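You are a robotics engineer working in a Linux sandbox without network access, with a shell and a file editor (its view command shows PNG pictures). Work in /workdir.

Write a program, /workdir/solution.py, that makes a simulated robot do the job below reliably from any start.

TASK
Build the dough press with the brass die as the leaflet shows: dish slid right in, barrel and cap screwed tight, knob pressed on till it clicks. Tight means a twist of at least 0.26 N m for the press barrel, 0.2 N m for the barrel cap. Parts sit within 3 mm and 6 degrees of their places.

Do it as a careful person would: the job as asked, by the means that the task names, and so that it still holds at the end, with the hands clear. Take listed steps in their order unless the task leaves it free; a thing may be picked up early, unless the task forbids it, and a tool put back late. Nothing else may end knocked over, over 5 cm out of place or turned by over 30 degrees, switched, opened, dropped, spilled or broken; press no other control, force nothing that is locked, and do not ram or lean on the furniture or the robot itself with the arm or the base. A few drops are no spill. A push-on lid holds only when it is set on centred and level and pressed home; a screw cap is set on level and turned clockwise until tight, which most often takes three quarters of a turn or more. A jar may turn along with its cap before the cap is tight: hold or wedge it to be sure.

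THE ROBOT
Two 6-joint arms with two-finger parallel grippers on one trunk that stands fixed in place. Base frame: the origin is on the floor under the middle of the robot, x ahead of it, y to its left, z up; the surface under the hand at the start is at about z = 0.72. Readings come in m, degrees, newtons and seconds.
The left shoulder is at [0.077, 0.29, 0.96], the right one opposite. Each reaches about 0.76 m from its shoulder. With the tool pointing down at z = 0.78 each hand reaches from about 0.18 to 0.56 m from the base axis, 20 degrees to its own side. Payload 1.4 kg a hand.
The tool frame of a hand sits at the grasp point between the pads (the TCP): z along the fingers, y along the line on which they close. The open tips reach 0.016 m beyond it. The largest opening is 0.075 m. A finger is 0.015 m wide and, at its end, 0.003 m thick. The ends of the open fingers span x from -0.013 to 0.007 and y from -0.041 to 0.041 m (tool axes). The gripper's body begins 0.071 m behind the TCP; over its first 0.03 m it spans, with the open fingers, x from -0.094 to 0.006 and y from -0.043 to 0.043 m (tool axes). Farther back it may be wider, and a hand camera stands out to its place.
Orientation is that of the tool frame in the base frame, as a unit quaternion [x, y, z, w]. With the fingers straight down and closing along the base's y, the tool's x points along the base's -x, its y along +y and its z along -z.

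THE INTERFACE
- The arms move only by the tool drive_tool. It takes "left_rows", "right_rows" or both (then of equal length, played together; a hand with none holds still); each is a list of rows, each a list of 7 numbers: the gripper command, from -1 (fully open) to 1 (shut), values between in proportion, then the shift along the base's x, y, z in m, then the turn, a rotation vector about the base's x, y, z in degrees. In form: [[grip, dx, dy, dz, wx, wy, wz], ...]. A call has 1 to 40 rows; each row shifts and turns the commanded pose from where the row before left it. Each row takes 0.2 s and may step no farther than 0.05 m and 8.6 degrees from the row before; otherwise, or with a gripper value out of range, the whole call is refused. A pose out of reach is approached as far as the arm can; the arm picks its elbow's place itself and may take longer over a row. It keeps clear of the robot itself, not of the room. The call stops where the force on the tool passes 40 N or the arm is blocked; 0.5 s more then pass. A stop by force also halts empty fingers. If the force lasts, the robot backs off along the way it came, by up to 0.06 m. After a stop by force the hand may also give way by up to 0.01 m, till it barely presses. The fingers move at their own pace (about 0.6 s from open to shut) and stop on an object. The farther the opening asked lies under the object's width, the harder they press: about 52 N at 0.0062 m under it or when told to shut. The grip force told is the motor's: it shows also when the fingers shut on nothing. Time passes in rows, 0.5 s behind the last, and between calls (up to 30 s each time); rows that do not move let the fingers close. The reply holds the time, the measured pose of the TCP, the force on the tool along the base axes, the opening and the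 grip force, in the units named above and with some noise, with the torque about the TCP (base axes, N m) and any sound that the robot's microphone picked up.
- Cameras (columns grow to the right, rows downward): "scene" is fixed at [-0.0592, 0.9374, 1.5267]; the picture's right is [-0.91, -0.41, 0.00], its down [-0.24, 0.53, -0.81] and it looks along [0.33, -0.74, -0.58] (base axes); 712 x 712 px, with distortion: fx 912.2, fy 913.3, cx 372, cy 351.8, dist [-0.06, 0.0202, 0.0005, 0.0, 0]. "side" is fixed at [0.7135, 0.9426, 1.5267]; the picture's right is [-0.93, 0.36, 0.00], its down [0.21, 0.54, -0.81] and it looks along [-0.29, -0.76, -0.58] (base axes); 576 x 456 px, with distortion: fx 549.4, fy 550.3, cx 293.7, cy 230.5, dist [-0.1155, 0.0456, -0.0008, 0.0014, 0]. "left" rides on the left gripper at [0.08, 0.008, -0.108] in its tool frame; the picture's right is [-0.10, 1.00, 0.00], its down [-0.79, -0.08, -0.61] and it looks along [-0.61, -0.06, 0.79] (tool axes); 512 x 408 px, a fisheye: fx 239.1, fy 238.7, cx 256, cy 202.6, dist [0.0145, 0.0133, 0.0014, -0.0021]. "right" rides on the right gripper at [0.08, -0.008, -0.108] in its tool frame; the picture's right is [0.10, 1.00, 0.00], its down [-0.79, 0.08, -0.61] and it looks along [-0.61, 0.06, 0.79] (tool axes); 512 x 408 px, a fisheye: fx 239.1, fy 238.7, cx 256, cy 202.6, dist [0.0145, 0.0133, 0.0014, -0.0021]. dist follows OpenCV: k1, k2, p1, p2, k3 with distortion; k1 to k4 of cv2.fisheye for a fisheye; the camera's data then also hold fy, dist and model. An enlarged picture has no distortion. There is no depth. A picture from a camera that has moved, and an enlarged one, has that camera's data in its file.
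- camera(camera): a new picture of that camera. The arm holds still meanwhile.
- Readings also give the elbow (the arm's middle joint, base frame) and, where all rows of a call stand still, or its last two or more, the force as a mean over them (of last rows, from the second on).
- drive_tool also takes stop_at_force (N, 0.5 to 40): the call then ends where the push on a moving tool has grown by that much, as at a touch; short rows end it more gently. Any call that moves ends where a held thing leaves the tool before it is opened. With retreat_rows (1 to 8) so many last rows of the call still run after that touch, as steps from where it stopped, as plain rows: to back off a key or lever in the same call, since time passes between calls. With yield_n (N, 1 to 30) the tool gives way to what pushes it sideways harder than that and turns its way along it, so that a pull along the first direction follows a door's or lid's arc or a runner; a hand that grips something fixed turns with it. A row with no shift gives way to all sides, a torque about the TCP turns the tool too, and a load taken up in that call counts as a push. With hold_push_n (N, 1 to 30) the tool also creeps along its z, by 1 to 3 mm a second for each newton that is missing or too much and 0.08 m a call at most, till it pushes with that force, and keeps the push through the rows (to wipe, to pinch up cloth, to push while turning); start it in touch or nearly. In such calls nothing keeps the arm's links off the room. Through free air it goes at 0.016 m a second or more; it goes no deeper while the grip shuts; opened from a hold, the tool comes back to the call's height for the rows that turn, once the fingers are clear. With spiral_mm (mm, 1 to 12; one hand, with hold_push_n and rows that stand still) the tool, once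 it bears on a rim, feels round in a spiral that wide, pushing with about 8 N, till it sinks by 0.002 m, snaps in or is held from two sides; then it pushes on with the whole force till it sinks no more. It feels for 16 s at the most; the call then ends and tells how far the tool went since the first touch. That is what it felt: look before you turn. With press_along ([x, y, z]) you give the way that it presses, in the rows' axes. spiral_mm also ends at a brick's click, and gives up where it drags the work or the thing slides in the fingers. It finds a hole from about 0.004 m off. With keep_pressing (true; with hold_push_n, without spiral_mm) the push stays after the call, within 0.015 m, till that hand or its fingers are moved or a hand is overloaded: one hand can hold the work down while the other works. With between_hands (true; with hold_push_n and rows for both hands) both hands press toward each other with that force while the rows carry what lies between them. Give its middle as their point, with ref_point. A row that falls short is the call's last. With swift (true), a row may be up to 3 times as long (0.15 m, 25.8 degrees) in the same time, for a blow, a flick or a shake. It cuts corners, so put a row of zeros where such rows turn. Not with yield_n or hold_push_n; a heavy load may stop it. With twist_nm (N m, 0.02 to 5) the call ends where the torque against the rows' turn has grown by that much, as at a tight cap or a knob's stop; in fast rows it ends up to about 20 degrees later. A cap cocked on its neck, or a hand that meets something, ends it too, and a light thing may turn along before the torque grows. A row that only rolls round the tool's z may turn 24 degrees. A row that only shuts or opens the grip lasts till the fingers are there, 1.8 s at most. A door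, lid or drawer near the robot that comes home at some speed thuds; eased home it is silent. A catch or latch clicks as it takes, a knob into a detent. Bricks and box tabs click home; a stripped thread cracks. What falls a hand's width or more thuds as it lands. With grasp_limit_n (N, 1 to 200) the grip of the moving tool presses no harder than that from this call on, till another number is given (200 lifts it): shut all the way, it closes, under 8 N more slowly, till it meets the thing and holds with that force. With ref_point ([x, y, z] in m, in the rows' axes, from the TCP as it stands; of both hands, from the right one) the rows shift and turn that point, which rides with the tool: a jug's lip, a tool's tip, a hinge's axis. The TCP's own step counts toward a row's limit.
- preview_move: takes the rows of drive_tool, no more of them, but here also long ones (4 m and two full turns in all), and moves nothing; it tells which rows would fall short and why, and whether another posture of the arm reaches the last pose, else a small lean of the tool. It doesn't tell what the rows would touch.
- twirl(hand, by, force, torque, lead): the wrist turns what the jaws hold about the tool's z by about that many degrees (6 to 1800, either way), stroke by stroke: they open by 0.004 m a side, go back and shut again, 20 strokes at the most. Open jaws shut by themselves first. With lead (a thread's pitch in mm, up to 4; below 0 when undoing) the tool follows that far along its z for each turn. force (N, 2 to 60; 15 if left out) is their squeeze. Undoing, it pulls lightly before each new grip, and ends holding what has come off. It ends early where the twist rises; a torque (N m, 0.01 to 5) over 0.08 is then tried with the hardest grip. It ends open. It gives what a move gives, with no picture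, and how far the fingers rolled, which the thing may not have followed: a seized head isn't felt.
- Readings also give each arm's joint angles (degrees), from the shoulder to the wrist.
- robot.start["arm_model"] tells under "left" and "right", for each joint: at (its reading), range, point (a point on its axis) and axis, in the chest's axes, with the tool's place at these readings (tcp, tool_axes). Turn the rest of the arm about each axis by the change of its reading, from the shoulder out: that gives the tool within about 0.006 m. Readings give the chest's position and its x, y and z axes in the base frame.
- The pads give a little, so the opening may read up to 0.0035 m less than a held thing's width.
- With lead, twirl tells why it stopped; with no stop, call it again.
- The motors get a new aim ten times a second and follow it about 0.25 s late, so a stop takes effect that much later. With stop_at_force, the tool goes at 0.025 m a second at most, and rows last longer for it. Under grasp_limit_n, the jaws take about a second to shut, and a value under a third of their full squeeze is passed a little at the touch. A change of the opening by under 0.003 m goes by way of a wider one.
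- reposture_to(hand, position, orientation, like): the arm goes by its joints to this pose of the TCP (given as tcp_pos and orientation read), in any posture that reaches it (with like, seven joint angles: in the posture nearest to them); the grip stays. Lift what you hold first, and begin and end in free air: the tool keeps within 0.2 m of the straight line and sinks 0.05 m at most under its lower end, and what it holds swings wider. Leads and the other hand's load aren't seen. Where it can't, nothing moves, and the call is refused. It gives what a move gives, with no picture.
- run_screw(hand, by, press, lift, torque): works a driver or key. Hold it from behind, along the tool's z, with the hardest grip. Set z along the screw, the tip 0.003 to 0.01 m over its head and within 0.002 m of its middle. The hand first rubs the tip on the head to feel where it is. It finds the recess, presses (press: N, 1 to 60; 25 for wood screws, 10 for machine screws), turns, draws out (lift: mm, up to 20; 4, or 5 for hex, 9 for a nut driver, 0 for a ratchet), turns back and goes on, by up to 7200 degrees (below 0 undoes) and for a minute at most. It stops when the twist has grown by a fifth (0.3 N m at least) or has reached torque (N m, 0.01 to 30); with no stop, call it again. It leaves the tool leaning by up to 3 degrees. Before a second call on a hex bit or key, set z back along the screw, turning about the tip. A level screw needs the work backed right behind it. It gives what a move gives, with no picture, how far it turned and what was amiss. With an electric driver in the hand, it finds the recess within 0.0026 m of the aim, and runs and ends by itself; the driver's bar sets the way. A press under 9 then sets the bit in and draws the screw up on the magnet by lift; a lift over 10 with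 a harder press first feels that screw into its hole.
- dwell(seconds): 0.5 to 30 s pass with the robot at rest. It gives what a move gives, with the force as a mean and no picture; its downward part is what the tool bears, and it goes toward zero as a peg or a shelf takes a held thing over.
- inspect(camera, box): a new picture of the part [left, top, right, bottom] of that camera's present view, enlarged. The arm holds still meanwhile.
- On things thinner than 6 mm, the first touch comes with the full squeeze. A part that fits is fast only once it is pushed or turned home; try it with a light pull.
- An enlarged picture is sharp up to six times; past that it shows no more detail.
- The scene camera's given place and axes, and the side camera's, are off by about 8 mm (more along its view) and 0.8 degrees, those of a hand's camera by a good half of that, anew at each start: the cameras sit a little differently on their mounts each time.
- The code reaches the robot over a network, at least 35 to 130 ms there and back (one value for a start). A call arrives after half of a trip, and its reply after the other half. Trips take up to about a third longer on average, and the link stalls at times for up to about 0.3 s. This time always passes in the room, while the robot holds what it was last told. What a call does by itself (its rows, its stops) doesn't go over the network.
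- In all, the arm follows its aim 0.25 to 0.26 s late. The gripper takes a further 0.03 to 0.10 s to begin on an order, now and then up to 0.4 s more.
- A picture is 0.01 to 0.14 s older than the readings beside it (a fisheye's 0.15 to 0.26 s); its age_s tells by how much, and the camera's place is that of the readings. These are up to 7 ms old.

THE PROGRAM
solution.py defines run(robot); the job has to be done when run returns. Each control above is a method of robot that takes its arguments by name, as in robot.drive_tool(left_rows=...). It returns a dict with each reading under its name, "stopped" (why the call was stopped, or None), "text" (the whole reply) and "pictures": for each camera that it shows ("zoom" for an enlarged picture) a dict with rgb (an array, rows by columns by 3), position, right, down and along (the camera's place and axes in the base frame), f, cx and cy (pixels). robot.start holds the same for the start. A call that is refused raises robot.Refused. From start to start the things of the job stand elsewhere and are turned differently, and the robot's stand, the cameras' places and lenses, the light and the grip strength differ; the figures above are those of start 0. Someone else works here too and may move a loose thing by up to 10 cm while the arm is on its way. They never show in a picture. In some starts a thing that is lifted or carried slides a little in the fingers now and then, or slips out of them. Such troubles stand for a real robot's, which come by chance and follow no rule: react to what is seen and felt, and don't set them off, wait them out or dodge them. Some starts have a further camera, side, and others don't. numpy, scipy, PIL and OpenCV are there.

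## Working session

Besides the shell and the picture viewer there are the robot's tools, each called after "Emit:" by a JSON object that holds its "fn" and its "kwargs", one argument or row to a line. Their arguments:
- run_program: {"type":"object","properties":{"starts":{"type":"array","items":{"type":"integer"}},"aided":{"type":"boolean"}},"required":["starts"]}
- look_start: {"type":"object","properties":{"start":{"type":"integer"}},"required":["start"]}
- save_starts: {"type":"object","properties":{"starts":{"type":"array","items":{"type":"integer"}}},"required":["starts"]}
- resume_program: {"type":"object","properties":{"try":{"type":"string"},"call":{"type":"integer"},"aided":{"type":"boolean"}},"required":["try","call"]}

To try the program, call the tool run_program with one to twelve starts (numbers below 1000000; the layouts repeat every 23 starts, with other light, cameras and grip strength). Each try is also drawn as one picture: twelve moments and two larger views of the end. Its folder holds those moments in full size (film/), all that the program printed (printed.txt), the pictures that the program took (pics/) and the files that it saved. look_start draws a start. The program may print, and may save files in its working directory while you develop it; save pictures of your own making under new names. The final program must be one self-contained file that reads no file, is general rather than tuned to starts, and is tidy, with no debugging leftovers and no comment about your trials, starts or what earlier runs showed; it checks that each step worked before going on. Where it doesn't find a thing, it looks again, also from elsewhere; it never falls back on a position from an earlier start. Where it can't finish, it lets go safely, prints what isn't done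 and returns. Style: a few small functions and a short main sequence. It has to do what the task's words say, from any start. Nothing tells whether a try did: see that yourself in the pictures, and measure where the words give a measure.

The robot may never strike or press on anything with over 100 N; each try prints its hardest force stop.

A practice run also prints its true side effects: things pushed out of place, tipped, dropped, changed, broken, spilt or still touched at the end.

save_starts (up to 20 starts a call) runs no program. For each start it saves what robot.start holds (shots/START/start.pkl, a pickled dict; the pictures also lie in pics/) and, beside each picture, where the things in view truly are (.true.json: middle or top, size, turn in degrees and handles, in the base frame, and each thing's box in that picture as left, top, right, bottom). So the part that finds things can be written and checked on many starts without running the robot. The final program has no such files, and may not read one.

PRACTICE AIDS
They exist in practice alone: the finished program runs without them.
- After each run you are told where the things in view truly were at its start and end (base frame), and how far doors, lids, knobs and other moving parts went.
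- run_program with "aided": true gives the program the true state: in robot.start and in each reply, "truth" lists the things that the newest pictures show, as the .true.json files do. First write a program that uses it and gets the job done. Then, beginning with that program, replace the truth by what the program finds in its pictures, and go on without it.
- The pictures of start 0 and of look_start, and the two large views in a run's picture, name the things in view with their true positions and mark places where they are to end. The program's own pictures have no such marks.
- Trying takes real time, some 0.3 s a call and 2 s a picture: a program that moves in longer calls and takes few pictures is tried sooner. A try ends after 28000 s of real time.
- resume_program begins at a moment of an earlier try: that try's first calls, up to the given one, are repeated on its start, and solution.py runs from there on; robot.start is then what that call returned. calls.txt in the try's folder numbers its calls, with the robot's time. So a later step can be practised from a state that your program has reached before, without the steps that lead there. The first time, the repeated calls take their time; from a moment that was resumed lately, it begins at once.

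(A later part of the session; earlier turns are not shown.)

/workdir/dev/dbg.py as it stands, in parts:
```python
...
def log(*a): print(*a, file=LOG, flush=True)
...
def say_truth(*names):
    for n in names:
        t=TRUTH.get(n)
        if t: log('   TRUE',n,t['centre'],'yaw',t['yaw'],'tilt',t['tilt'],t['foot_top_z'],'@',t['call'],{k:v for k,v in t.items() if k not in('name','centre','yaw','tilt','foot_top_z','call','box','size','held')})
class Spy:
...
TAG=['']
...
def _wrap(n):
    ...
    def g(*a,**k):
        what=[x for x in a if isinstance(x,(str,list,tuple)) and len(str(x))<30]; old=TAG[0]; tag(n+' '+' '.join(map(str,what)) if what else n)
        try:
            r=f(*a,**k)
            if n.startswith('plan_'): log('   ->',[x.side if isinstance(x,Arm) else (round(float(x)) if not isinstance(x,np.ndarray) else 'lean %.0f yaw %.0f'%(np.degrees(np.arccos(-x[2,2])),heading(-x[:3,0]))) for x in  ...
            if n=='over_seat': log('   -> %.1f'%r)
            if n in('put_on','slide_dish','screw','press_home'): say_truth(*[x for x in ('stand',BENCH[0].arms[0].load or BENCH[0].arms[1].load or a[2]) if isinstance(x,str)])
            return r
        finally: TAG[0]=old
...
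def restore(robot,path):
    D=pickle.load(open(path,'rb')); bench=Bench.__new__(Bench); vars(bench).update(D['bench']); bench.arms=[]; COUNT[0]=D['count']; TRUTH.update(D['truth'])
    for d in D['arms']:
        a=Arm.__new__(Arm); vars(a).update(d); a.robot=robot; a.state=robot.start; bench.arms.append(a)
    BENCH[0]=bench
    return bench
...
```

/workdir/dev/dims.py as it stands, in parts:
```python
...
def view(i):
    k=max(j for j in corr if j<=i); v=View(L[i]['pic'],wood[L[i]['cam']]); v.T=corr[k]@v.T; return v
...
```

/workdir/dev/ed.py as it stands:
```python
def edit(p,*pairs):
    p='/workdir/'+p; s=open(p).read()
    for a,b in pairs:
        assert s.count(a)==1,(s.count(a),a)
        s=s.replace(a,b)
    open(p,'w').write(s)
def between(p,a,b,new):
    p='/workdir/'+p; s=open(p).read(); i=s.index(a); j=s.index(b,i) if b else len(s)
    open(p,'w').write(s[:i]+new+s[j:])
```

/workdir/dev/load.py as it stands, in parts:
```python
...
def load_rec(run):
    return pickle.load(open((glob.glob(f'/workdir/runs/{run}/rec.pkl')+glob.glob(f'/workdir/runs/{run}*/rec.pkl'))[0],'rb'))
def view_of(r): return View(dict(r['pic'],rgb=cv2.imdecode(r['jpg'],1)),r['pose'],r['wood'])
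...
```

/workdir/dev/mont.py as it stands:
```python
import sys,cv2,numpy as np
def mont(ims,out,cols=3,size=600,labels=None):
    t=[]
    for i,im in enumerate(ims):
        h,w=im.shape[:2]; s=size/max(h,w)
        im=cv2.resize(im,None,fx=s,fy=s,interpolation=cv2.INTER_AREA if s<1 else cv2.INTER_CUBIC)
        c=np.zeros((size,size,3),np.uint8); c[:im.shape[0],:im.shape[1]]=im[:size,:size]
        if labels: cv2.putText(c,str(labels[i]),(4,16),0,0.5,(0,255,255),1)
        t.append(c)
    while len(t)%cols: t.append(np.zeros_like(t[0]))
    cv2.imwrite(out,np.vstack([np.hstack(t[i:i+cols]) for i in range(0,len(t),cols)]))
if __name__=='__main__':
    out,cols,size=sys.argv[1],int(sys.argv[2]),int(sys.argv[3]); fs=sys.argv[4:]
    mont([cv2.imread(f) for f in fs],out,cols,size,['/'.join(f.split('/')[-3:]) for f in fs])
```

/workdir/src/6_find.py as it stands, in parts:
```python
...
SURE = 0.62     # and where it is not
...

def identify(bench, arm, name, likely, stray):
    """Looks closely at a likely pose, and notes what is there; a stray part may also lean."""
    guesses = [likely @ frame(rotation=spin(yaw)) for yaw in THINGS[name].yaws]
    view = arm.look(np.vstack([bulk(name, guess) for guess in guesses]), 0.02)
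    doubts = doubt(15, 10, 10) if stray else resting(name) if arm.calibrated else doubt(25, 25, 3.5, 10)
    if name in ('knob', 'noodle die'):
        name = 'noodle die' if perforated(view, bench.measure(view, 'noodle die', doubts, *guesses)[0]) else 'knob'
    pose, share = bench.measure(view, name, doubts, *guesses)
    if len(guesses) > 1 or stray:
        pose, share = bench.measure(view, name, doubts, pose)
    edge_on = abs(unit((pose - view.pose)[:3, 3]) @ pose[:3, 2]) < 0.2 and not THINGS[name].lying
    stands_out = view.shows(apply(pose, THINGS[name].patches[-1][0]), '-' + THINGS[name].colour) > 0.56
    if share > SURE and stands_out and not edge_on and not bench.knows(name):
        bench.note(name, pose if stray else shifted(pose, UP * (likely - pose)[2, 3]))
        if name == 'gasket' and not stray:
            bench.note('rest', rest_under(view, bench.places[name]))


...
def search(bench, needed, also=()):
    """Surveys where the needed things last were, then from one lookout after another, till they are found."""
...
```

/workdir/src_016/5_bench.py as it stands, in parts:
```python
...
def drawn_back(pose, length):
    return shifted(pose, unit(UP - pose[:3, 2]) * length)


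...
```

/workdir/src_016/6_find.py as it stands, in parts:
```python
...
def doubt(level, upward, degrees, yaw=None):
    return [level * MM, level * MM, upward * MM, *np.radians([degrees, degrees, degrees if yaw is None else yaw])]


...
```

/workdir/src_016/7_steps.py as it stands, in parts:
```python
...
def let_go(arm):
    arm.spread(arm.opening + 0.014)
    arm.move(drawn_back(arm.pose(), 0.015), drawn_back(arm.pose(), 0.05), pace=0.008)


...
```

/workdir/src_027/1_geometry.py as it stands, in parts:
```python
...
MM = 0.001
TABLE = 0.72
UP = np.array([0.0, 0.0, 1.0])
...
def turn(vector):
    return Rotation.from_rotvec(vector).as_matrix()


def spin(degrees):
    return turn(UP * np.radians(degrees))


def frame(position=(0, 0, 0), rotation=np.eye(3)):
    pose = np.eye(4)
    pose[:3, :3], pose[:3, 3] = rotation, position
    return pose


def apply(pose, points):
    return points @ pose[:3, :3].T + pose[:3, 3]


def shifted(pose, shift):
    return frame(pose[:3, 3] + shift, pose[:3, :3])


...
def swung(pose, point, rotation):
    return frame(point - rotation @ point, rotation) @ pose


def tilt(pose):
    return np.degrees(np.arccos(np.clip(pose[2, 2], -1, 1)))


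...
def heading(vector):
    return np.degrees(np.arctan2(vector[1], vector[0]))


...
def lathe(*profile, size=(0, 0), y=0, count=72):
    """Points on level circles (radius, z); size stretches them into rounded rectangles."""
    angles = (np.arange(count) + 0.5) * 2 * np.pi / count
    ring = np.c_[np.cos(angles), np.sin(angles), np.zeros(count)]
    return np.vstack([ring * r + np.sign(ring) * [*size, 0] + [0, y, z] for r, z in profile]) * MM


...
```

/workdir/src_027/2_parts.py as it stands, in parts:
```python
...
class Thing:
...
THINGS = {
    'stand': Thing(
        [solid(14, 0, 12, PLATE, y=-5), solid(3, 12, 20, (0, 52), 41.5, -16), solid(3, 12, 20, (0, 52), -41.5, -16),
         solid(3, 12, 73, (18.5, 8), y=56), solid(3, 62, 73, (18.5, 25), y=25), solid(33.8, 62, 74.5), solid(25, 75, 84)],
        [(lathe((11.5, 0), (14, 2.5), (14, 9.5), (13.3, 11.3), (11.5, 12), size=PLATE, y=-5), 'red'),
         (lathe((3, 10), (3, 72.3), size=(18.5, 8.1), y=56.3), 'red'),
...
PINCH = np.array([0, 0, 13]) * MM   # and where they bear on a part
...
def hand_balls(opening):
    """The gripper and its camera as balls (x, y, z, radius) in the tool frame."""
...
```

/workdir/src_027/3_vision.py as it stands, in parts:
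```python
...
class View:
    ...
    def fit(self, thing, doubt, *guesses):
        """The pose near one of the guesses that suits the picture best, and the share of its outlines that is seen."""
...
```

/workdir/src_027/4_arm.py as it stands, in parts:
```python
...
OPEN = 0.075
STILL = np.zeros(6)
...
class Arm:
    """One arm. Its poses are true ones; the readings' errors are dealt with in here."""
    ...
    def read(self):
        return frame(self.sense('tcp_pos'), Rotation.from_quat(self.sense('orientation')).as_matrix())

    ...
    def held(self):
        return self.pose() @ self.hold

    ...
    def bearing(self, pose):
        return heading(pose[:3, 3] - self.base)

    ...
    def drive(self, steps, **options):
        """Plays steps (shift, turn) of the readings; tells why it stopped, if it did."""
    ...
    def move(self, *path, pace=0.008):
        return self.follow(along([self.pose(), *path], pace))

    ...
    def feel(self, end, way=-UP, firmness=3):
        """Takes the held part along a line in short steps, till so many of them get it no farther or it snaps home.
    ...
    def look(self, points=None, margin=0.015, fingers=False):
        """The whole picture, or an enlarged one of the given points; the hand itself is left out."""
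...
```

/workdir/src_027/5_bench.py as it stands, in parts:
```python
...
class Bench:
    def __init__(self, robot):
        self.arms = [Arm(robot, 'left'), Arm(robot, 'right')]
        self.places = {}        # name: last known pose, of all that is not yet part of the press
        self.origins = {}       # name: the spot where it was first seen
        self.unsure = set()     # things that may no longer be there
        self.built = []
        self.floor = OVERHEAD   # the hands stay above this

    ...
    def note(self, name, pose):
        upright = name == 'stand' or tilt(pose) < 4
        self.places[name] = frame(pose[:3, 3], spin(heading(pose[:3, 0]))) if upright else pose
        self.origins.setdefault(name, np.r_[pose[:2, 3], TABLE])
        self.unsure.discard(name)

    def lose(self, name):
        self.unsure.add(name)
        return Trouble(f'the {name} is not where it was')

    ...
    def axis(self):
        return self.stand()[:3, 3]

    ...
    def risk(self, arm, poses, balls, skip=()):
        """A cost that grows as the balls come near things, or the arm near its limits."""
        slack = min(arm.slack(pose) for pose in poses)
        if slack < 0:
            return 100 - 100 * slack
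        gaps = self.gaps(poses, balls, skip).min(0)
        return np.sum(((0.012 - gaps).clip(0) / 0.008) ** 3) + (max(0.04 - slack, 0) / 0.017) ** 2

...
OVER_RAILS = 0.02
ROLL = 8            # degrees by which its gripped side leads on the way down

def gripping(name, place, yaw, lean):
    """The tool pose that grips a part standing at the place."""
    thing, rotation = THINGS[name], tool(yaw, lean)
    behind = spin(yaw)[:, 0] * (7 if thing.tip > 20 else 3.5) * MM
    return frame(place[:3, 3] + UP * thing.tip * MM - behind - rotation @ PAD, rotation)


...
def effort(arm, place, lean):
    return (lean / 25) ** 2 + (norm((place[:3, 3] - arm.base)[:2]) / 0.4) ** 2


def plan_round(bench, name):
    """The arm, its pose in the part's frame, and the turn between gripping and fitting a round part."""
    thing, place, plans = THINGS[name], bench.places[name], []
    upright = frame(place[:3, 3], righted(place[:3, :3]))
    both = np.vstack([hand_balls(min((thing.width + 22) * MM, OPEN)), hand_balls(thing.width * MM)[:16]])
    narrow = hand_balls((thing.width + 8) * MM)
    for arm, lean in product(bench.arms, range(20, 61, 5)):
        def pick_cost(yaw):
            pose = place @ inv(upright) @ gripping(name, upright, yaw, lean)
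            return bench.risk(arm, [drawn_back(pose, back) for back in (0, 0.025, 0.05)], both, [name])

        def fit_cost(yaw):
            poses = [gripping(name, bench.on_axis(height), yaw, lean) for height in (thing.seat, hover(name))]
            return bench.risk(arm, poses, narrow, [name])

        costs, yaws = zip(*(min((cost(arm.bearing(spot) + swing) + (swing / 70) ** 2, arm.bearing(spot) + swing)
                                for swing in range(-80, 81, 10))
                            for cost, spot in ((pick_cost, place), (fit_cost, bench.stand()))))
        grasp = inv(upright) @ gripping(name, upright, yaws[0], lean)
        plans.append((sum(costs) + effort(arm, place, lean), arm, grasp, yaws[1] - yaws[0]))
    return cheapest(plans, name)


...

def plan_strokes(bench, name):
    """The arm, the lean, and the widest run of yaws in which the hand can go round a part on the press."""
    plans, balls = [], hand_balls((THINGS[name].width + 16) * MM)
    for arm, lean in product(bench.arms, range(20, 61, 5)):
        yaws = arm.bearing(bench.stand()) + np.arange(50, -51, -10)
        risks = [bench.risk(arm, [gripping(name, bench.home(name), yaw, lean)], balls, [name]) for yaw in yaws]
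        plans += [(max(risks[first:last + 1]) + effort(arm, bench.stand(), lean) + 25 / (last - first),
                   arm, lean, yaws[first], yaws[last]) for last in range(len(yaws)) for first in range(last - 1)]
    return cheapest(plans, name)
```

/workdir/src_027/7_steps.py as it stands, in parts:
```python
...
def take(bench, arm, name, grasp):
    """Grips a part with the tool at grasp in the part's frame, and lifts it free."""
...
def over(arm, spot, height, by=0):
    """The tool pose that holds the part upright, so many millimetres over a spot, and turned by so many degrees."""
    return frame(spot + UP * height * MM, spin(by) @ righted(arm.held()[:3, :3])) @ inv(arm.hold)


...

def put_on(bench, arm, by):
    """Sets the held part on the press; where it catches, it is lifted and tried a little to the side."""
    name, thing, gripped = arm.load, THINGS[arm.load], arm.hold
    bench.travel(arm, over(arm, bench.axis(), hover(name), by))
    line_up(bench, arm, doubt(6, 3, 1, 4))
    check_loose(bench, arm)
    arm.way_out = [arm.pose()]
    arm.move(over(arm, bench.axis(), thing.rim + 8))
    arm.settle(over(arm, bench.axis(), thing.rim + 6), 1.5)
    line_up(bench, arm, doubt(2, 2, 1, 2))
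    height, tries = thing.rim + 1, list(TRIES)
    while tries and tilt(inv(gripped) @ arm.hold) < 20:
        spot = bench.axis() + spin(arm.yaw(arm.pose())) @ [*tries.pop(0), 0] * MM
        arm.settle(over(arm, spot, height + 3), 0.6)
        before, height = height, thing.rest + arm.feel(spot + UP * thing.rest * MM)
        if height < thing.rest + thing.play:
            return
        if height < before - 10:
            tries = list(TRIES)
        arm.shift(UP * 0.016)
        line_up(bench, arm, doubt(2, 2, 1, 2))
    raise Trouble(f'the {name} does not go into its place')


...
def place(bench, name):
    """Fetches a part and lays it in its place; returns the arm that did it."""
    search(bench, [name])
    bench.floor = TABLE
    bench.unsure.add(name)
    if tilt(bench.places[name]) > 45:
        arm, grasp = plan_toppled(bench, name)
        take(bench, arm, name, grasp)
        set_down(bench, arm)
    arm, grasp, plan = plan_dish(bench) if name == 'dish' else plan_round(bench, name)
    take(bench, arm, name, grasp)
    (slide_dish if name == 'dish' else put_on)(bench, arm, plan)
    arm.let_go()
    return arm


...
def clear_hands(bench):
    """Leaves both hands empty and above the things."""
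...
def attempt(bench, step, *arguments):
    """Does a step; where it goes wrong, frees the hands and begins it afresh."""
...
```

```bash
cd /workdir && python3 - <<'E'
exec(open('/workdir/dev/ed.py').read())
edit('src/5_bench.py',
("""        self.built = []
""","""        self.upturned = False   # whether the cap lies hollow side up
        self.built = []
"""),
("""ROLL = 8 ""","""TIP_OVER = 65       # degrees by which the hand tilts an upturned cap,
DRAG = 0.05         # and how far it then drags it
ROLL = 8 """),
("""def plan_strokes(bench, name):""",'''def plan_upturned(bench):
    """The arm, its pose in the upturned cap's frame, and the way in which there is room to roll the cap over."""
    place, plans = bench.places['cap'], []
    for arm, yaw, lean in product(bench.arms, range(-100, 101, 10), range(30, 51, 5)):
        pose, ahead = gripping('cap', place, yaw, lean), spin(yaw)[:, 0]
        tilted = [gripping('cap', shifted(place, shift), yaw, lean - TIP_OVER)
                  for shift in (0.02 * UP, 0.01 * UP + DRAG * ahead)]
        cost = bench.risk(arm, [drawn_back(pose, 0.05), pose, *tilted], hand_balls(OPEN), ['cap'])
        plans.append((cost + effort(arm, place, lean), arm, inv(place) @ pose, ahead))
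    return cheapest(plans, 'cap')


def plan_strokes(bench, name):'''))
edit('src/6_find.py',
("""def identify(""",'''def hollow(view, pose):
    """Whether the cap shows the inner edge of its rim."""
    return view.fit(Thing([], [(lathe((24, 15.3)), 'any')]), doubt(0.3, 0.3, 0.3), pose)[1] > SURE


def identify('''),
("""        if name == 'gasket' and not stray:
""","""        if name == 'cap':
            bench.upturned = hollow(view, pose)
        if name == 'gasket' and not stray:
"""))
edit('src/7_steps.py',
("""def put_on(""",'''def roll_over(bench):
    """Tilts the upturned cap on to its rim, and drags it so that it rolls over between lightly shut fingers."""
    arm, grasp, ahead = plan_upturned(bench)
    take(bench, arm, 'cap', grasp)
    arm.move(swung(arm.pose(), apply(arm.pose(), PINCH), turn(np.radians(TIP_OVER) * np.cross(UP, ahead))))
    arm.feel(np.r_[arm.held()[:2, 3], TABLE])
    arm.drive([STILL] * 3, grasp_limit_n=4)
    arm.move(shifted(arm.pose(), -0.006 * UP), shifted(arm.pose(), DRAG * ahead - 0.018 * UP), pace=0.003)
    arm.let_go()


def put_on('''),
("""    if tilt(bench.places[name]) > 45:
""","""    if name == 'cap' and bench.upturned:
        roll_over(bench)
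        raise bench.lose(name)
    if tilt(bench.places[name]) > 45:
"""))
E
cat > dev/flip.py <<'E'
_drive=Arm.drive
def _roll_drive(a,steps,**o):
    if TAG[0].startswith('roll_over') and a.load and len(steps)>8:
        for k in range(0,len(steps),4):
            r=_drive(a,steps[k:k+4],**o)
            if WATCH: a.look(apply(a.pose(),lathe((40,0))),0.02); say_truth('cap')
        return r
    return _drive(a,steps,**o)
WATCH=True
if WATCH: Arm.drive=_roll_drive
_wrap('roll_over'); _wrap('plan_upturned')
@guarded
def run(robot):
    bench=restore(robot,'/workdir/runs/027_start209/state_plunger.pkl'); bench.unsure.add('cap'); bench.upturned=False
    try: place(bench,'cap')
    except Trouble: clear_hands(bench)
    search(bench,['cap']); say_truth('cap'); log('upturned',bench.upturned)
E
sed -i "s/else 'lean %.0f yaw %.0f'%(np.degrees(np.arccos(-x\[2,2\])),heading(-x\[:3,0\]))) for x in r\]/else 'lean %.0f yaw %.0f'%(np.degrees(np.arccos(-x[2,2])),heading(-x[:3,0]))) for x in r if np.ndim(x)!=1]/" dev/dbg.py
./build.sh dev/flip.py; python3 - <<'E'
exec(open('/workdir/dev/load.py').read())
import time
D=pickle.load(open('runs/027_start209/state_plunger.pkl','rb')); bench=Bench.__new__(Bench); vars(bench).update(D['bench']); bench.arms=[]
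for d in D['arms']:
    a=Arm.__new__(Arm); vars(a).update(d); bench.arms.append(a)
bench.floor=TABLE
R=load_rec('027_start209'); bench.note('cap',R[69]['fits'][-1]['out'][0]); print(bench.places['cap'][:3,3])
_c=cheapest
def cheapest(p,n): print(sorted(round(x[0],1) for x in p)[:10]); return _c(p,n)
t=time.time(); a,g,h=plan_upturned(bench); print(a.side,np.degrees(np.arccos(-g[2,2])),h,time.time()-t)
E
```

```text
1620 solution.py
[ 0.37 -0.25  0.72]
[np.float64(2.1), np.float64(2.1), np.float64(2.1), np.float64(2.6), np.float64(2.6), np.float64(2.6), np.float64(2.6), np.float64(2.7), np.float64(2.7), np.float64(3.1)]
right 30.000000000000004 [ 0.34 -0.94  0.  ] 0.34008359909057617
```

Emit:
{"fn": "resume_program", "kwargs": {
  "try": "027_start209",
  "call": 404,
  "aided": true
}}

```text
start 209: the program ran to its end; ended at 702 s after 50 calls; force stops 0; side effects: none; picture: runs/028_start209/film.png
truly, at the start (base frame, m): press stand middle [0.421, 0.004, 0.762], turned -103.0 degrees; catch dish middle [0.415, -0.295, 0.729], turned -90.0 degrees; stick die middle [0.366, 0.129, 0.726], turned -14.0 degrees; press gasket middle [0.352, 0.224, 0.734], turned -79.0 degrees; press plunger middle [0.425, -0.168, 0.787], turned -36.0 degrees; press barrel middle [0.447, 0.144, 0.774], turned -151.0 degrees; barrel cap middle [0.33, -0.192, 0.728], turned 126.0 degrees; palm knob middle [0.493, 0.277, 0.732], turned -153.0 degrees; noodle die middle [0.34, 0.295, 0.726], turned -90.0 degrees; gasket rest middle [0.352, 0.224, 0.726], turned -79.0 degrees; leaflet middle [0.625, -0.079, 0.853], turned -90.0 degrees; blue tray left inner wall middle [0.42, -0.438, 0.721], turned to 0.0 degrees (shut 90.0, open 0.0); blue tray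 left wall top middle [0.42, -0.465, 0.721], turned to 0.0 degrees (shut 90.0, open 0.0); blue tray left front ear middle [0.331, -0.491, 0.721], turned to 0.0 degrees (shut 90.0, open 0.0); egg middle [0.707, -0.153, 1.076], turned 17.0 degrees; side plate middle [0.715, -0.15, 1.06], turned 90.0 degrees
truly, at the end (base frame, m): press stand middle [0.421, 0.004, 0.762], turned -103.0 degrees; catch dish middle [0.408, 0.008, 0.741], turned -103.0 degrees; stick die middle [0.426, 0.003, 0.808], turned -64.0 degrees; press gasket middle [0.426, 0.003, 0.807], turned -125.0 degrees; press plunger middle [0.426, 0.003, 0.881], turned -16.0 degrees; press barrel middle [0.426, 0.003, 0.85], turned -177.0 degrees; barrel cap middle [0.381, -0.299, 0.728], turned 136.0 degrees; palm knob middle [0.493, 0.277, 0.732], turned -153.0 degrees; noodle die middle [0.34, 0.295, 0.726], turned -90.0 degrees; gasket rest middle [0.352, 0.224, 0.726], turned -79.0 degrees; blue tray left front ear middle [0.331, -0.491, 0.721], turned to 0.0 degrees (shut 90.0, open 0.0); blue tray left inner wall middle [0.42, -0.438, 0.721], turned to 0.0 degrees (shut 90.0, open 0.0); blue tray left wall top middle [0.42, -0.465, 0.721], turned to 0.0 degrees (shut 90.0, open 0.0); blue tray left outer wall middle [0.42, -0.493, 0.721], turned to 0.0 degrees (shut 90.0, open 0.0); blue tray left back ear middle [0.509, -0.491, 0.721], turned to 0.0 degrees (shut 90.0, open 0.0); blue tray front wall middle [0.329, -0.62, 0.721], turned to 0.0 degrees (shut 90.0, open 0.0)
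truly, parts that move: blue tray left inner wall turns from 90 (shut) to 0 (open) degrees: 0 at the start, 0 to 0 on the way, 0 at the end; blue tray left wall top turns from 90 (shut) to 0 (open) degrees: 0 at the start, 0 to 0 on the way, 0 at the end; blue tray left front ear turns from 90 (shut) to 0 (open) degrees: 0 at the start, 0 to 0 on the way, 0 at the end; blue tray left outer wall turns from 90 (shut) to 0 (open) degrees: 0 at the start, 0 to 0 on the way, 0 at the end; blue tray front wall turns from 90 (shut) to 0 (open) degrees: 0 at the start, 0 to 0 on the way, 0 at the end; blue tray left back ear turns from 90 (shut) to 0 (open) degrees: 0 at the start, 0 to 0 on the way, 0 at the end
```

```bash
cd /workdir; python3 dev/sq.py 028_start209 "roll_over" 50 -v | cut -c1-230; python3 - <<'E'
exec(open('/workdir/dev/load.py').read())
R=load_rec('028_start209'); ims=[];lab=[]
for i,r in enumerate(R):
    if r['tag'].startswith('roll_over') or i==len(R)-1: ims.append(cv2.imdecode(r['jpg'],1)[...,::-1].copy()); lab.append(f"{i} call {r['call']}")
mont(ims,'/tmp/o.png',5,240,lab)
E
```

```text
== roll_over
== plan_upturned; cost cap 2.1; -> ['right', 'lean 30 yaw -65']
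== take cap
#390 r n18 p [354,-247,786] F [-1.3,0.6,0.2] T [0.04,0.03,0.0] gap 74.5 0.0
pic 2 cap 0.86 moved [0.8 1.7 1.5 -0.2 0 0] err [8.9 -5 -0.1]
#392 r n7 p [357,-253,751] F [0.2,0.3,-0.2] T [-0.02,0.0,0.01] gap 74.5 0.0
#393 r n3 p [355,-253,751] F [0.9,0.5,-0.5] T [0.02,-0.01,0.01] gap 74.5 0.0
pic 3 cap 0.85 moved [0.2 0.6 0.4 -0.2 0 0] err [9 -4.4 0.3]
#395 r n4 p [358,-256,739] F [0.3,0.3,1.7] T [0.01,0.01,0.01] gap 74.5 0.0
#396 r n3 p [356,-257,737] F [-0.9,-0.5,0.2] T [0.06,-0.01,0.0] gap 74.5 0.0
#397 r n3 p [356,-257,737] F [-0.4,0.8,-0.3] T [-0.02,-0.02,-0.01] gap 74.5 0.1
#398 r n3 p [357,-257,738] F [-0.7,-0.2,1.2] T [-0.01,-0.01,-0.01] gap 74.5 0.1
#399 r n3 p [357,-257,738] F [-0.9,-0.2,0.8] T [-0.01,0.0,-0.01] gap 74.5 0.1
#400 r n3 p [357,-257,737] F [-0.9,0.9,0.8] T [0.0,0.03,0.01] gap 74.5 0.1
#401 r n3 {grasp_limit_n: 50} p [357,-257,737] F [0.9,0.8,2.2] T [0.02,0.04,-0.02] gap 54.0 51.3
#402 r n6 p [355,-258,764] F [1.0,0.3,-2.1] T [-0.02,-0.02,0.0] gap 54.0 51.1
#403 r n4 p [359,-259,767] F [0.5,0.6,0.6] T [-0.05,0.06,-0.04] gap 54.0 50.6 |cap [359,-258,757] y-97 t157
#405 r n4 p [361,-261,769] F [-3.2,1.1,0.6] T [-0.04,-0.03,0.03] gap 54.0 51.8 |cap [360,-258,757] y-104 t134
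#407 r n4 p [365,-264,771] F [-4.5,1.3,1.4] T [-0.01,-0.04,-0.02] gap 54.0 49.9 |cap [360,-259,758] y-116 t116
#409 r n1 p [365,-265,771] F [0.3,0.9,0.3] T [0.0,-0.03,0.0] gap 54.0 50.8 |cap [360,-259,758] y-116 t116
#411 r n3 p [364,-265,768] F [-1.0,0.8,0.4] T [-0.03,0.0,-0.03] gap 54.0 51.6 h31.8[-1.2 -0.8 0] s [-2 0 -1]
#412 r n3 p [364,-265,763] F [-0.3,0.5,-1.0] T [-0.01,0.02,0.02] gap 54.0 51.0 h27.3[-0.8 -0.6 0] s [-2 0 0]
#413 r n3 p [365,-265,762] F [-1.4,0.3,1.3] T [-0.05,-0.03,0.03] gap 54.0 51.1 h25.8[-0.3 0 0] s [-2 0 -3]
#414 r n3 p [365,-265,762] F [-1.0,0.4,3.2] T [-0.05,-0.02,0.05] gap 54.0 51.2 h25.7[-0.2 0 0] s [-2 0 -7]
#415 r n3 p [365,-264,762] F [-0.4,0.0,4.0] T [-0.06,0.06,0.02] gap 54.0 51.6 h25.8[-0.1 0.6 0] s [-2 -1 -10]
#416 r n3 p [366,-263,761] F [-1.1,-0.3,5.0] T [-0.05,0.02,0.04] gap 54.0 51.2 h25.7[0.5 2.1 0] s [-3 -2 -14]
#417 r n4 p [366,-263,762] F [0.9,-1.3,1.3] T [0.0,-0.02,0.0] gap 54.0 51.4 h26.1[0.4 2.4 0] s [-2 -3 -5]; L25.7
#418 r n3 {grasp_limit_n: 4} p [366,-263,762] F [0.5,-1.3,2.1] T [-0.02,0.02,0.01] gap 55.0 6.2
#419 r n4 p [367,-265,761] F [-2.8,1.7,5.4] T [-0.03,0.0,0.02] gap 55.0 6.0 |cap [361,-258,749] y-120 t113
#421 r n4 p [369,-272,759] F [-0.3,0.2,3.0] T [0.07,0.06,-0.02] gap 55.1 6.1 |cap [363,-264,748] y-142 t99
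#423 r n4 p [372,-281,758] F [-2.7,1.6,2.8] T [0.04,0.03,-0.01] gap 55.1 6.2 |cap [366,-273,748] y-175 t84
#425 r n4 p [376,-293,755] F [-1.2,0.1,2.8] T [0.05,0.07,-0.01] gap 55.1 6.4 |cap [370,-285,748] y148 t59
#427 r n4 p [380,-308,744] F [-2.7,1.2,1.7] T [0.04,0.02,-0.01] gap 55.0 4.7 |cap [375,-303,739] y137 t25
#429 r n2 p [381,-308,744] F [-0.7,1.2,1.1] T [0.05,0.0,-0.01] gap 55.0 5.0 |cap [375,-303,739] y137 t25
#431 r n2 p [382,-309,743] F [0.2,0.2,0.6] T [0.03,0.05,-0.01] gap 68.7 0.0
#432 r n9 p [386,-324,785] F [-0.1,0.8,-0.6] T [0.03,-0.03,-0.01] gap 68.7 0.1
TROUBLE the cap is not where it was
== clear_hands
#433 r n21 p [347,-331,924] F [0.2,0.3,-0.6] T [0.01,-0.04,-0.01] gap 68.7 0.1
== survey ['cap']
#434 r n18 p [253,-267,978] F [1.9,0.1,2.1] T [-0.03,0.03,-0.01] gap 8.0 0.1
pic 15 cap 0.97 moved [2.1 -0.4 -3.6 -0.6 0 2.5] err [9.1 -5.8 -4.5]
pic 15 cap 0.97 moved [0 0 0 0 0 1.2] err [9.2 -5.8 -4.5]
pic 15 tips 0.06 moved [-0.2 -0.1 -0.1 0.1 -0.1 0] |cap [381,-299,728] y136 t0
upturned False
END calls 436 cpu 7
```

View /tmp/o.png

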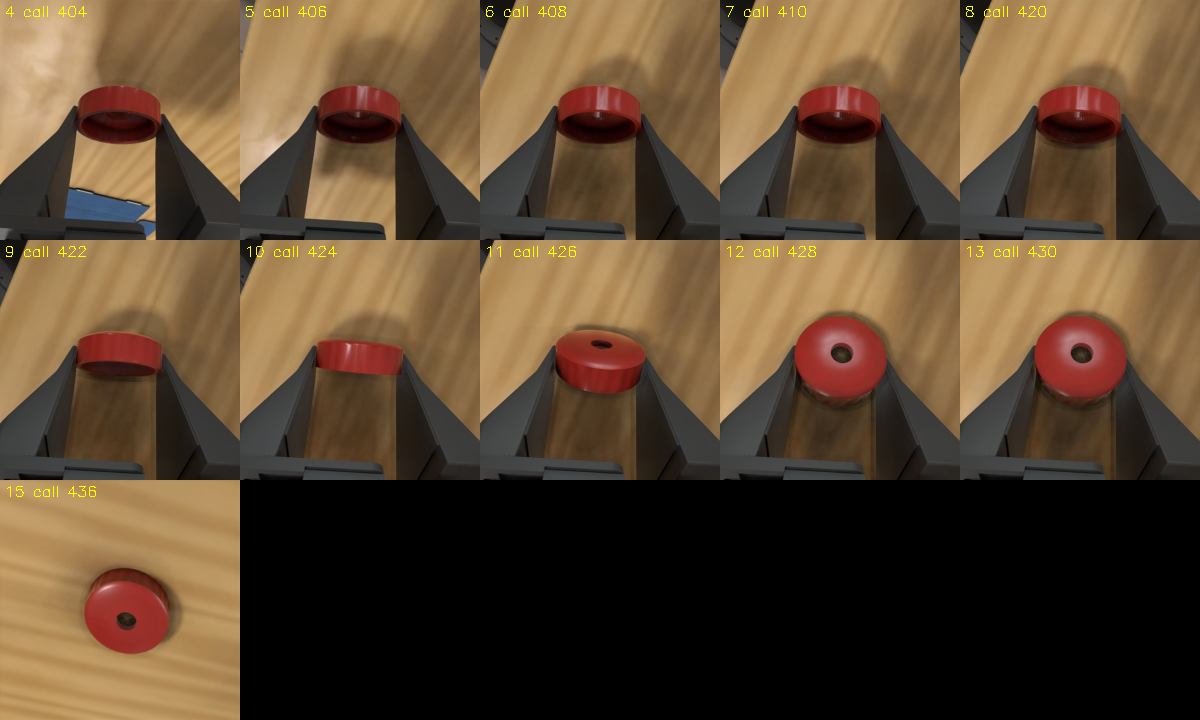

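```bash
cd /workdir && python3 - <<'E'
exec(open('/workdir/dev/ed.py').read())
edit('src/5_bench.py',
("""        self.upturned = False   # whether the cap lies hollow side up
""","""        self.upturned = {}      # name: whether it lies upside down
"""),
("tilts an upturned cap,","tilts an upturned part,"),
('''def plan_upturned(bench):
    """The arm, its pose in the upturned cap's frame, and the way in which there is room to roll the cap over."""
    place, plans = bench.places['cap'], []
''','''def plan_upturned(bench, name):
    """The arm, its pose in an upturned part's frame, and the way in which there is room to roll the part over."""
    place, plans = bench.places[name], []
'''),
("gripping('cap', place, yaw, lean), spin","gripping(name, place, yaw, lean), spin"),
("[gripping('cap', shifted(place, shift), yaw, lean - TIP_OVER)","[gripping(name, shifted(place, shift), yaw, lean - TIP_OVER)"),
("hand_balls(OPEN), ['cap'])","hand_balls(OPEN), [name])"),
("""ahead))
    return cheapest(plans, 'cap')""","""ahead))
    return cheapest(plans, name)"""))
edit('src/6_find.py',("bench.upturned = hollow","bench.upturned[name] = hollow"))
edit('src/7_steps.py',
('''def roll_over(bench):
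    """Tilts the upturned cap on''','''def roll_over(bench, name):
    """Tilts an upturned part on'''),
("plan_upturned(bench)\n    take(bench, arm, 'cap', grasp)","plan_upturned(bench, name)\n    take(bench, arm, name, grasp)"),
("DRAG * ahead - 0.018 * UP","DRAG * ahead - 0.33 * THINGS[name].width * MM * UP"),
("""    if name == 'cap' and bench.upturned:
        roll_over(bench)""","""    if bench.upturned.get(name):
        roll_over(bench, name)"""))
E
cat > dev/flip2.py <<'E'
_wrap('roll_over'); _wrap('plan_upturned')
@guarded
def run(robot):
    bench=Bench(robot); attempt(bench,prepare)
    for name in ('knob','die'):
        for k in range(2):
            try:
                bench.floor=TABLE; roll_over(bench,name); bench.unsure.add(name)
                clear_hands(bench); search(bench,[name]); say_truth(name)
            except Trouble:
                clear_hands(bench); say_truth(name); break
E
./build.sh dev/flip2.py
```

```text
1614 solution.py
```

Emit:
{"fn": "run_program", "kwargs": {
  "starts": [5,12],
  "aided": true
}}

```text
start 5: the program ran to its end; ended at 194 s after 116 calls; force stops 0; side effects: none; picture: runs/029_start5/film.png
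truly, at the start (base frame, m): press stand middle [0.489, -0.097, 0.762], turned -91.0 degrees; catch dish middle [0.484, -0.36, 0.729], turned -60.0 degrees; stick die middle [0.405, 0.02, 0.726], turned -66.0 degrees; press gasket middle [0.385, 0.12, 0.734], turned -123.0 degrees; press plunger middle [0.516, -0.246, 0.787], turned 171.0 degrees; press barrel middle [0.512, 0.037, 0.774], turned 46.0 degrees; barrel cap middle [0.43, -0.217, 0.728], turned -60.0 degrees; palm knob middle [0.529, 0.213, 0.732], turned 111.0 degrees; noodle die middle [0.39, 0.195, 0.726], turned -90.0 degrees; gasket rest middle [0.385, 0.12, 0.726], turned -123.0 degrees; blue tray left inner wall middle [0.47, -0.538, 0.721], turned to 0.0 degrees (shut 90.0, open 0.0); leaflet middle [0.727, -0.125, 0.853], turned -86.0 degrees; egg middle [0.757, -0.253, 1.076], turned 17.0 degrees; side plate middle [0.765, -0.25, 1.06], turned 90.0 degrees
truly, at the end (base frame, m): 
truly, parts that move: blue tray left inner wall turns from 90 (shut) to 0 (open) degrees: 0 at the start, 0 to 0 on the way, 0 at the end; blue tray left front ear turns from 90 (shut) to 0 (open) degrees: 0 at the start, 0 to 0 on the way, 0 at the end; blue tray left wall top turns from 90 (shut) to 0 (open) degrees: 0 at the start, 0 to 0 on the way, 0 at the end; blue tray left outer wall turns from 90 (shut) to 0 (open) degrees: 0 at the start, 0 to 0 on the way, 0 at the end; blue tray left back ear turns from 90 (shut) to 0 (open) degrees: 0 at the start, 0 to 0 on the way, 0 at the end; blue tray front wall turns from 90 (shut) to 0 (open) degrees: 0 at the start, 0 to 0 on the way, 0 at the end

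start 12: the program ran to its end; ended at 183 s after 116 calls; force stops 0; side effects: none; picture: runs/029_start12/film.png
truly, at the start (base frame, m): press stand middle [0.341, 0.048, 0.762], turned -83.0 degrees; catch dish middle [0.402, -0.254, 0.729], turned -115.0 degrees; stick die middle [0.282, 0.166, 0.726], turned 161.0 degrees; press gasket middle [0.32, 0.284, 0.734], turned -92.0 degrees; press plunger middle [0.374, -0.102, 0.787], turned -23.0 degrees; press barrel middle [0.434, 0.229, 0.774], turned 120.0 degrees; barrel cap middle [0.294, -0.087, 0.728], turned -32.0 degrees; palm knob middle [0.525, 0.36, 0.732], turned 18.0 degrees; gasket rest middle [0.32, 0.284, 0.726], turned -92.0 degrees; noodle die middle [0.29, 0.345, 0.726], turned -90.0 degrees; leaflet middle [0.629, 0.031, 0.853], turned -78.0 degrees; egg middle [0.657, -0.103, 1.076], turned 17.0 degrees; side plate middle [0.665, -0.1, 1.06], turned 90.0 degrees; blue tray left inner wall middle [0.37, -0.388, 0.721], turned to 0.0 degrees (shut 90.0, open 0.0); blue tray left wall top middle [0.37, -0.415, 0.721], turned to 0.0 degrees (shut 90.0, open 0.0); trivet middle [0.68, 0.27, 1.059], turned 90.0 degrees
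truly, at the end (base frame, m): press stand middle [0.341, 0.048, 0.762], turned -83.0 degrees; catch dish middle [0.402, -0.254, 0.729], turned -115.0 degrees; stick die middle [0.301, 0.197, 0.74], turned 151.0 degrees; press gasket middle [0.322, 0.314, 0.73], turned -95.0 degrees; press plunger middle [0.374, -0.102, 0.787], turned -23.0 degrees; press barrel middle [0.432, 0.228, 0.774], turned 126.0 degrees; barrel cap middle [0.294, -0.087, 0.728], turned -32.0 degrees; palm knob middle [0.525, 0.36, 0.732], turned 18.0 degrees; noodle die middle [0.29, 0.345, 0.726], turned -90.0 degrees; gasket rest middle [0.322, 0.287, 0.726], turned -92.0 degrees; blue tray left front ear middle [0.281, -0.441, 0.721], turned to 0.0 degrees (shut 90.0, open 0.0); blue tray left inner wall middle [0.37, -0.388, 0.721], turned to 0.0 degrees (shut 90.0, open 0.0); blue tray left wall top middle [0.37, -0.415, 0.721], turned to 0.0 degrees (shut 90.0, open 0.0); blue tray left outer wall middle [0.37, -0.443, 0.721], turned to 0.0 degrees (shut 90.0, open 0.0); blue tray left back ear middle [0.459, -0.441, 0.721], turned to 0.0 degrees (shut 90.0, open 0.0); blue tray front wall middle [0.279, -0.57, 0.721], turned to 0.0 degrees (shut 90.0, open 0.0)
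truly, parts that move: blue tray left inner wall turns from 90 (shut) to 0 (open) degrees: 0 at the start, 0 to 0 on the way, 0 at the end; blue tray left wall top turns from 90 (shut) to 0 (open) degrees: 0 at the start, 0 to 0 on the way, 0 at the end; blue tray left front ear turns from 90 (shut) to 0 (open) degrees: 0 at the start, 0 to 0 on the way, 0 at the end; blue tray left outer wall turns from 90 (shut) to 0 (open) degrees: 0 at the start, 0 to 0 on the way, 0 at the end; blue tray left back ear turns from 90 (shut) to 0 (open) degrees: 0 at the start, 0 to 0 on the way, 0 at the end; blue tray front wall turns from 90 (shut) to 0 (open) degrees: 0 at the start, 0 to 0 on the way, 0 at the end
```

```bash
cd /workdir; for k in 5 12; do python3 dev/sq.py 029_start$k "roll_over" 50 | cut -c1-330; done; python3 - <<'E'
exec(open('/workdir/dev/load.py').read())
ims=[];lab=[]
for k in (5,12):
  R=load_rec(f'029_start{k}'); n=next(i for i,r in enumerate(R) if r['tag'].startswith('take'))
  for i,r in enumerate(R):
    if i>=n and r['fits']: ims.append(cv2.imdecode(r['jpg'],1)[...,::-1].copy()); lab.append(f"{k}:{i} {r['tag']}")
mont(ims,'/tmp/o.png',5,240,lab)
E
```

```text
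== roll_over knob
== plan_upturned knob; cost knob 83.0
TROUBLE no hand can get at the knob
== clear_hands |kno [529,213,732] y111 t0
== roll_over die
== plan_upturned die; cost die 42.8; -> ['left', 'lean 30 yaw 60']
== take die <31 die .98 e[-6.3 2 1.1]> <32 die .95 e[-5.3 3 1.1]>; L16.3
== clear_hands
== survey ['die'] <34 die .83 e[-4.4 -0.4 -1.1]> <34 die .83 e[-4.4 -0.4 -1.1]> |die [420,44,726] y-65 t0
== roll_over die
== plan_upturned die; cost die 17.2; -> ['left', 'lean 50 yaw -103']
== take die <35 die .95 e[-4.5 -1.1 -0.4]> <36 die .86 e[-6 -3 0]>; L18.9
== clear_hands
== survey ['die'] <38 die .82 e[-3.5 1.8 2.3]> <38 die .83 e[-3.1 1.5 1.7]> |die [411,8,731] y45 t164
END calls 116 cpu 28
== roll_over knob
== plan_upturned knob; cost knob 8.4; -> ['left', 'lean 50 yaw 90']
== take knob; cost goal 37.2
#48 l n23 p [508,324,783] F [-0.7,0.0,0.5] T [0.03,0.01,0.01] gap 64.4 0.0 STOP row 22 (left hand): the arm was blocked (forearm on something outside); the left forearm leant on somet
TROUBLE the left hand did not get to its goal
== clear_hands
#49 l n20 p [438,333,805] F [-0.1,1.1,-0.2] T [0.01,-0.02,0.0] gap 64.4 0.1 STOP row 17 (left hand): the arm was blocked (forearm on something outside); the left forearm leant on some |kno [525,360,732] y18 t0
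== roll_over die
== plan_upturned die; cost die 4.1; -> ['left', 'lean 30 yaw 60']
== take die <31 die .91 e[-2 2.4 -0.1]> <32 die .90 e[-1.7 2.7 .2]>; L17.3
== clear_hands
== survey ['die'] <34 die .11 e[9.1 8.2 5.2]> <34 die .12 e[0.9 -11.4 7.1]>
== survey ['die']
== survey ['die'] <37 die .08 e[4.1 11.3 2.1]> <37 die .10 e[4.2 11.4 1.4]>
== survey ['die']
== survey ['die']
== survey ['die']
== survey ['die'] <42 die .00 e[7.9 9 2.2]> <42 die .00 e[7.7 9.7 3]>
== survey ['die'] <44 die .55 e[-4.9 -11.3 17.7]> <44 die .55 e[-4.6 -10.3 17.1]>
== survey ['die']
== survey ['die']
== survey ['die'] <48 die .15 e[9 6 6.1]> <48 die .18 e[8.8 6 5.4]> <49 die .15 e[14.4 .9 -4.1]> <49 die .19 e[14.3 .5 -6.7]>
== survey ['die']
TROUBLE the die cannot be found
== clear_hands |die [301,197,740] y151 t90
END calls 116 cpu 32
```

View /tmp/o.png

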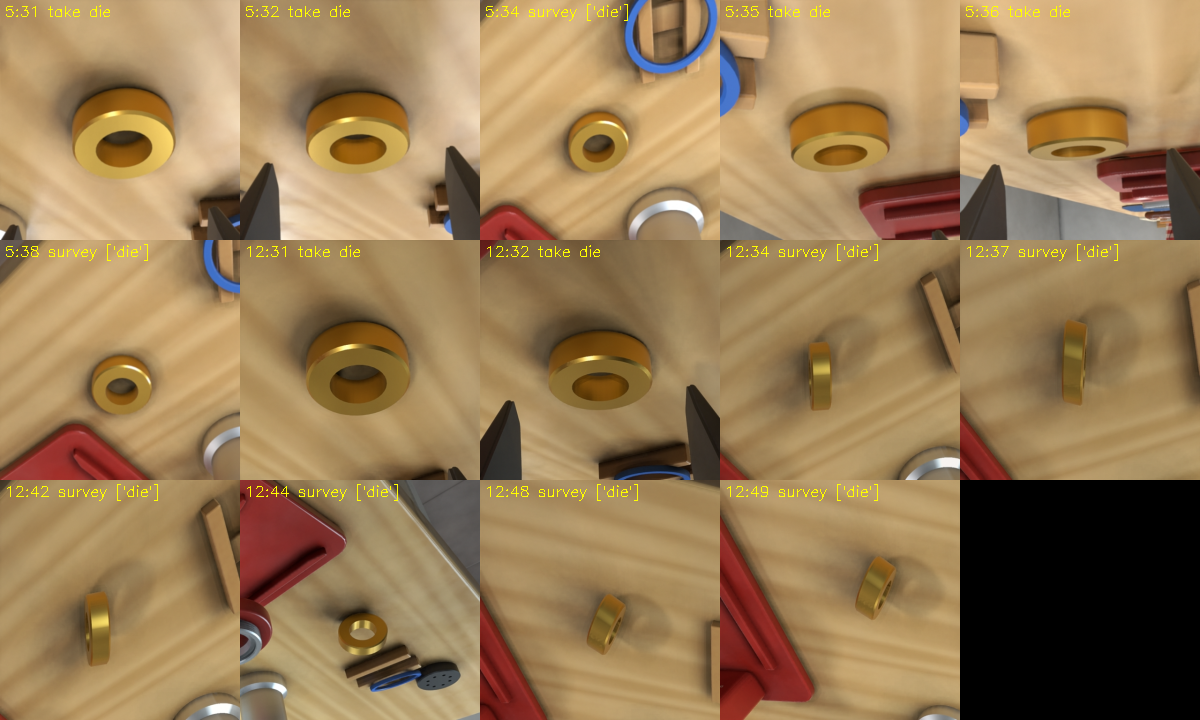

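```bash
cd /workdir && grep "^#48" runs/029_start12/log.txt | cut -c90-520; python3 - <<'E'
exec(open('/workdir/dev/ed.py').read())
edit('src/5_bench.py',
("""        self.upturned = {}      # name: whether it lies upside down
""","""        self.upturned = False   # whether the cap lies hollow side up
"""),
("tilts an upturned part,","tilts an upturned cap,"))
between('src/5_bench.py','def plan_upturned','def plan_strokes','''def plan_upturned(bench):
    """The arm, its pose in the upturned cap's frame, and the way in which there is room to roll the cap over."""
    place, plans = bench.places['cap'], []
    for arm, swing, lean in product(bench.arms, range(-80, 81, 10), (30, 35, 40)):
        yaw = arm.bearing(place) + swing
        pose, ahead = gripping('cap', place, yaw, lean), spin(yaw)[:, 0]
        tilted = [gripping('cap', shifted(place, shift), yaw, lean - TIP_OVER)
                  for shift in (0.02 * UP, 0.01 * UP + DRAG * ahead)]
        cost = bench.risk(arm, [drawn_back(pose, 0.05), pose, *tilted], hand_balls(OPEN), ['cap'])
        plans.append((cost + effort(arm, place, lean) + (swing / 70) ** 2, arm, inv(place) @ pose, ahead))
    return cheapest(plans, 'cap')


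''')
edit('src/6_find.py',("bench.upturned[name] = hollow","bench.upturned = hollow"))
edit('src/7_steps.py',
('''def roll_over(bench, name):
    """Tilts an upturned part on''','''def roll_over(bench):
    """Tilts the upturned cap on'''),
("plan_upturned(bench, name)\n    take(bench, arm, name, grasp)","plan_upturned(bench)\n    take(bench, arm, 'cap', grasp)"),
("DRAG * ahead - 0.33 * THINGS[name].width * MM * UP","DRAG * ahead - 0.018 * UP"),
("""    if bench.upturned.get(name):
        roll_over(bench, name)""","""    if name == 'cap' and bench.upturned:
        roll_over(bench)"""))
E
grep -n "def plan_strokes" src/5_bench.py; python3 - <<'E'
exec(open('/workdir/dev/load.py').read())
vals=[]
for d in sorted(glob.glob('runs/02[0-7]_start*')):
    if not os.path.exists(d+'/rec.pkl'): continue
    for i,r in enumerate(pickle.load(open(d+'/rec.pkl','rb'))):
        if r['tag'].startswith('survey') and r['fits'] and r['fits'][-1]['name']=='cap' and r['fits'][-1]['out'][1]>SURE:
            f=r['fits'][-1]; v=view_of(r)
            vals.append((round(float(v.fit(Thing([], [(lathe((24, 15.3)), 'any')]), doubt(0.3, 0.3, 0.3), f['out'][0])[1]),2),d[5:],i))
print(len(vals),sorted(vals)[-8:])
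# plans for an upturned cap over the table, in several layouts
_c=cheapest; C=[]
def cheapest(p,n): C.append(min(x[0] for x in p)); return _c(p,n)
for k in (200,203,207,211):
    D=pickle.load(open(f'runs/027_start{k}/state_plunger.pkl','rb')); bench=Bench.__new__(Bench); vars(bench).update(D['bench']); bench.arms=[]
    for d in D['arms']:
        a=Arm.__new__(Arm); vars(a).update(d); bench.arms.append(a)
    bench.floor=TABLE; s=bench.axis(); c=bench.places['cap'][:3,3].copy(); out=[]
    for p in (c,c+[.05,0,0],c+[0,-.06,0],(c+s)/2+[0,-.04,0],s+[0,.12,0],s+[-.05,-.11,0]):
        bench.places['cap']=frame([p[0],p[1],TABLE])
        try: a,g,h=plan_upturned(bench); out.append(f"{C[-1]:.0f}:{a.side[0]}{np.degrees(np.arccos(-g[2,2])):.0f}/{heading(h):.0f}")
        except Trouble: out.append(f"{C[-1]:.0f}X")
    print(k,s.round(2),out)
E
```

```text
0.0 STOP stopped in row 22 (left hand): the arm was blocked (forearm on something outside); the commanded pose is now the measured one the left forearm leant on something, up to 36 N hardest press of base, trunk or arm so far: 35 N stops so far: 1 stopped in row 22 (left hand): the arm was blocked (forearm on something outside); the commanded pose is now the measured one
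276:def plan_strokes(bench, name):
86 [(0.17, '024_start47', 24), (0.17, '027_start200', 24), (0.2, '027_start208', 23), (0.23, '025_start116', 23), (0.25, '024_start70', 23), (0.26, '026_start4', 23), (0.27, '020_start4', 24), (0.97, '027_start209', 69)]
200 [0.49 0.01 0.72] ['4:r35/-59', '16:r40/-62', '4:r30/-68', '9:r40/-56', '106X', '6:r40/-53']
203 [ 0.48 -0.02  0.72] ['5:r35/-61', '105X', '4:r30/-69', '9:r35/-57', '106X', '5:r35/-55']
207 [0.41 0.07 0.72] ['4:r30/-40', '4:r30/-45', '3:r30/-38', '4:r35/-40', '4:l35/52', '4:r30/-40']
211 [ 0.57 -0.01  0.72] ['7:r40/-60', '108X', '5:r40/-67', '109X', '113X', '108X']
```

```bash
cd /workdir && sed -i 's/product(bench.arms, range(-80, 81, 10), (30, 35, 40))/product(bench.arms, range(-80, 81, 10), range(30, 51, 5))/' src/5_bench.py && cat > dev/flip.py <<'E'
_wrap('roll_over'); _wrap('plan_upturned')
def fasten(bench,name): say_truth('cap'); raise SystemError('end of test')
@guarded
def run(robot):
    bench=restore(robot,'/workdir/runs/027_start209/state_plunger.pkl'); bench.unsure.add('cap'); bench.upturned=False
    try: attempt(bench,build_up_to,'cap')
    except SystemError: pass
E
./build.sh dev/flip.py
```

```text
1611 solution.py
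```

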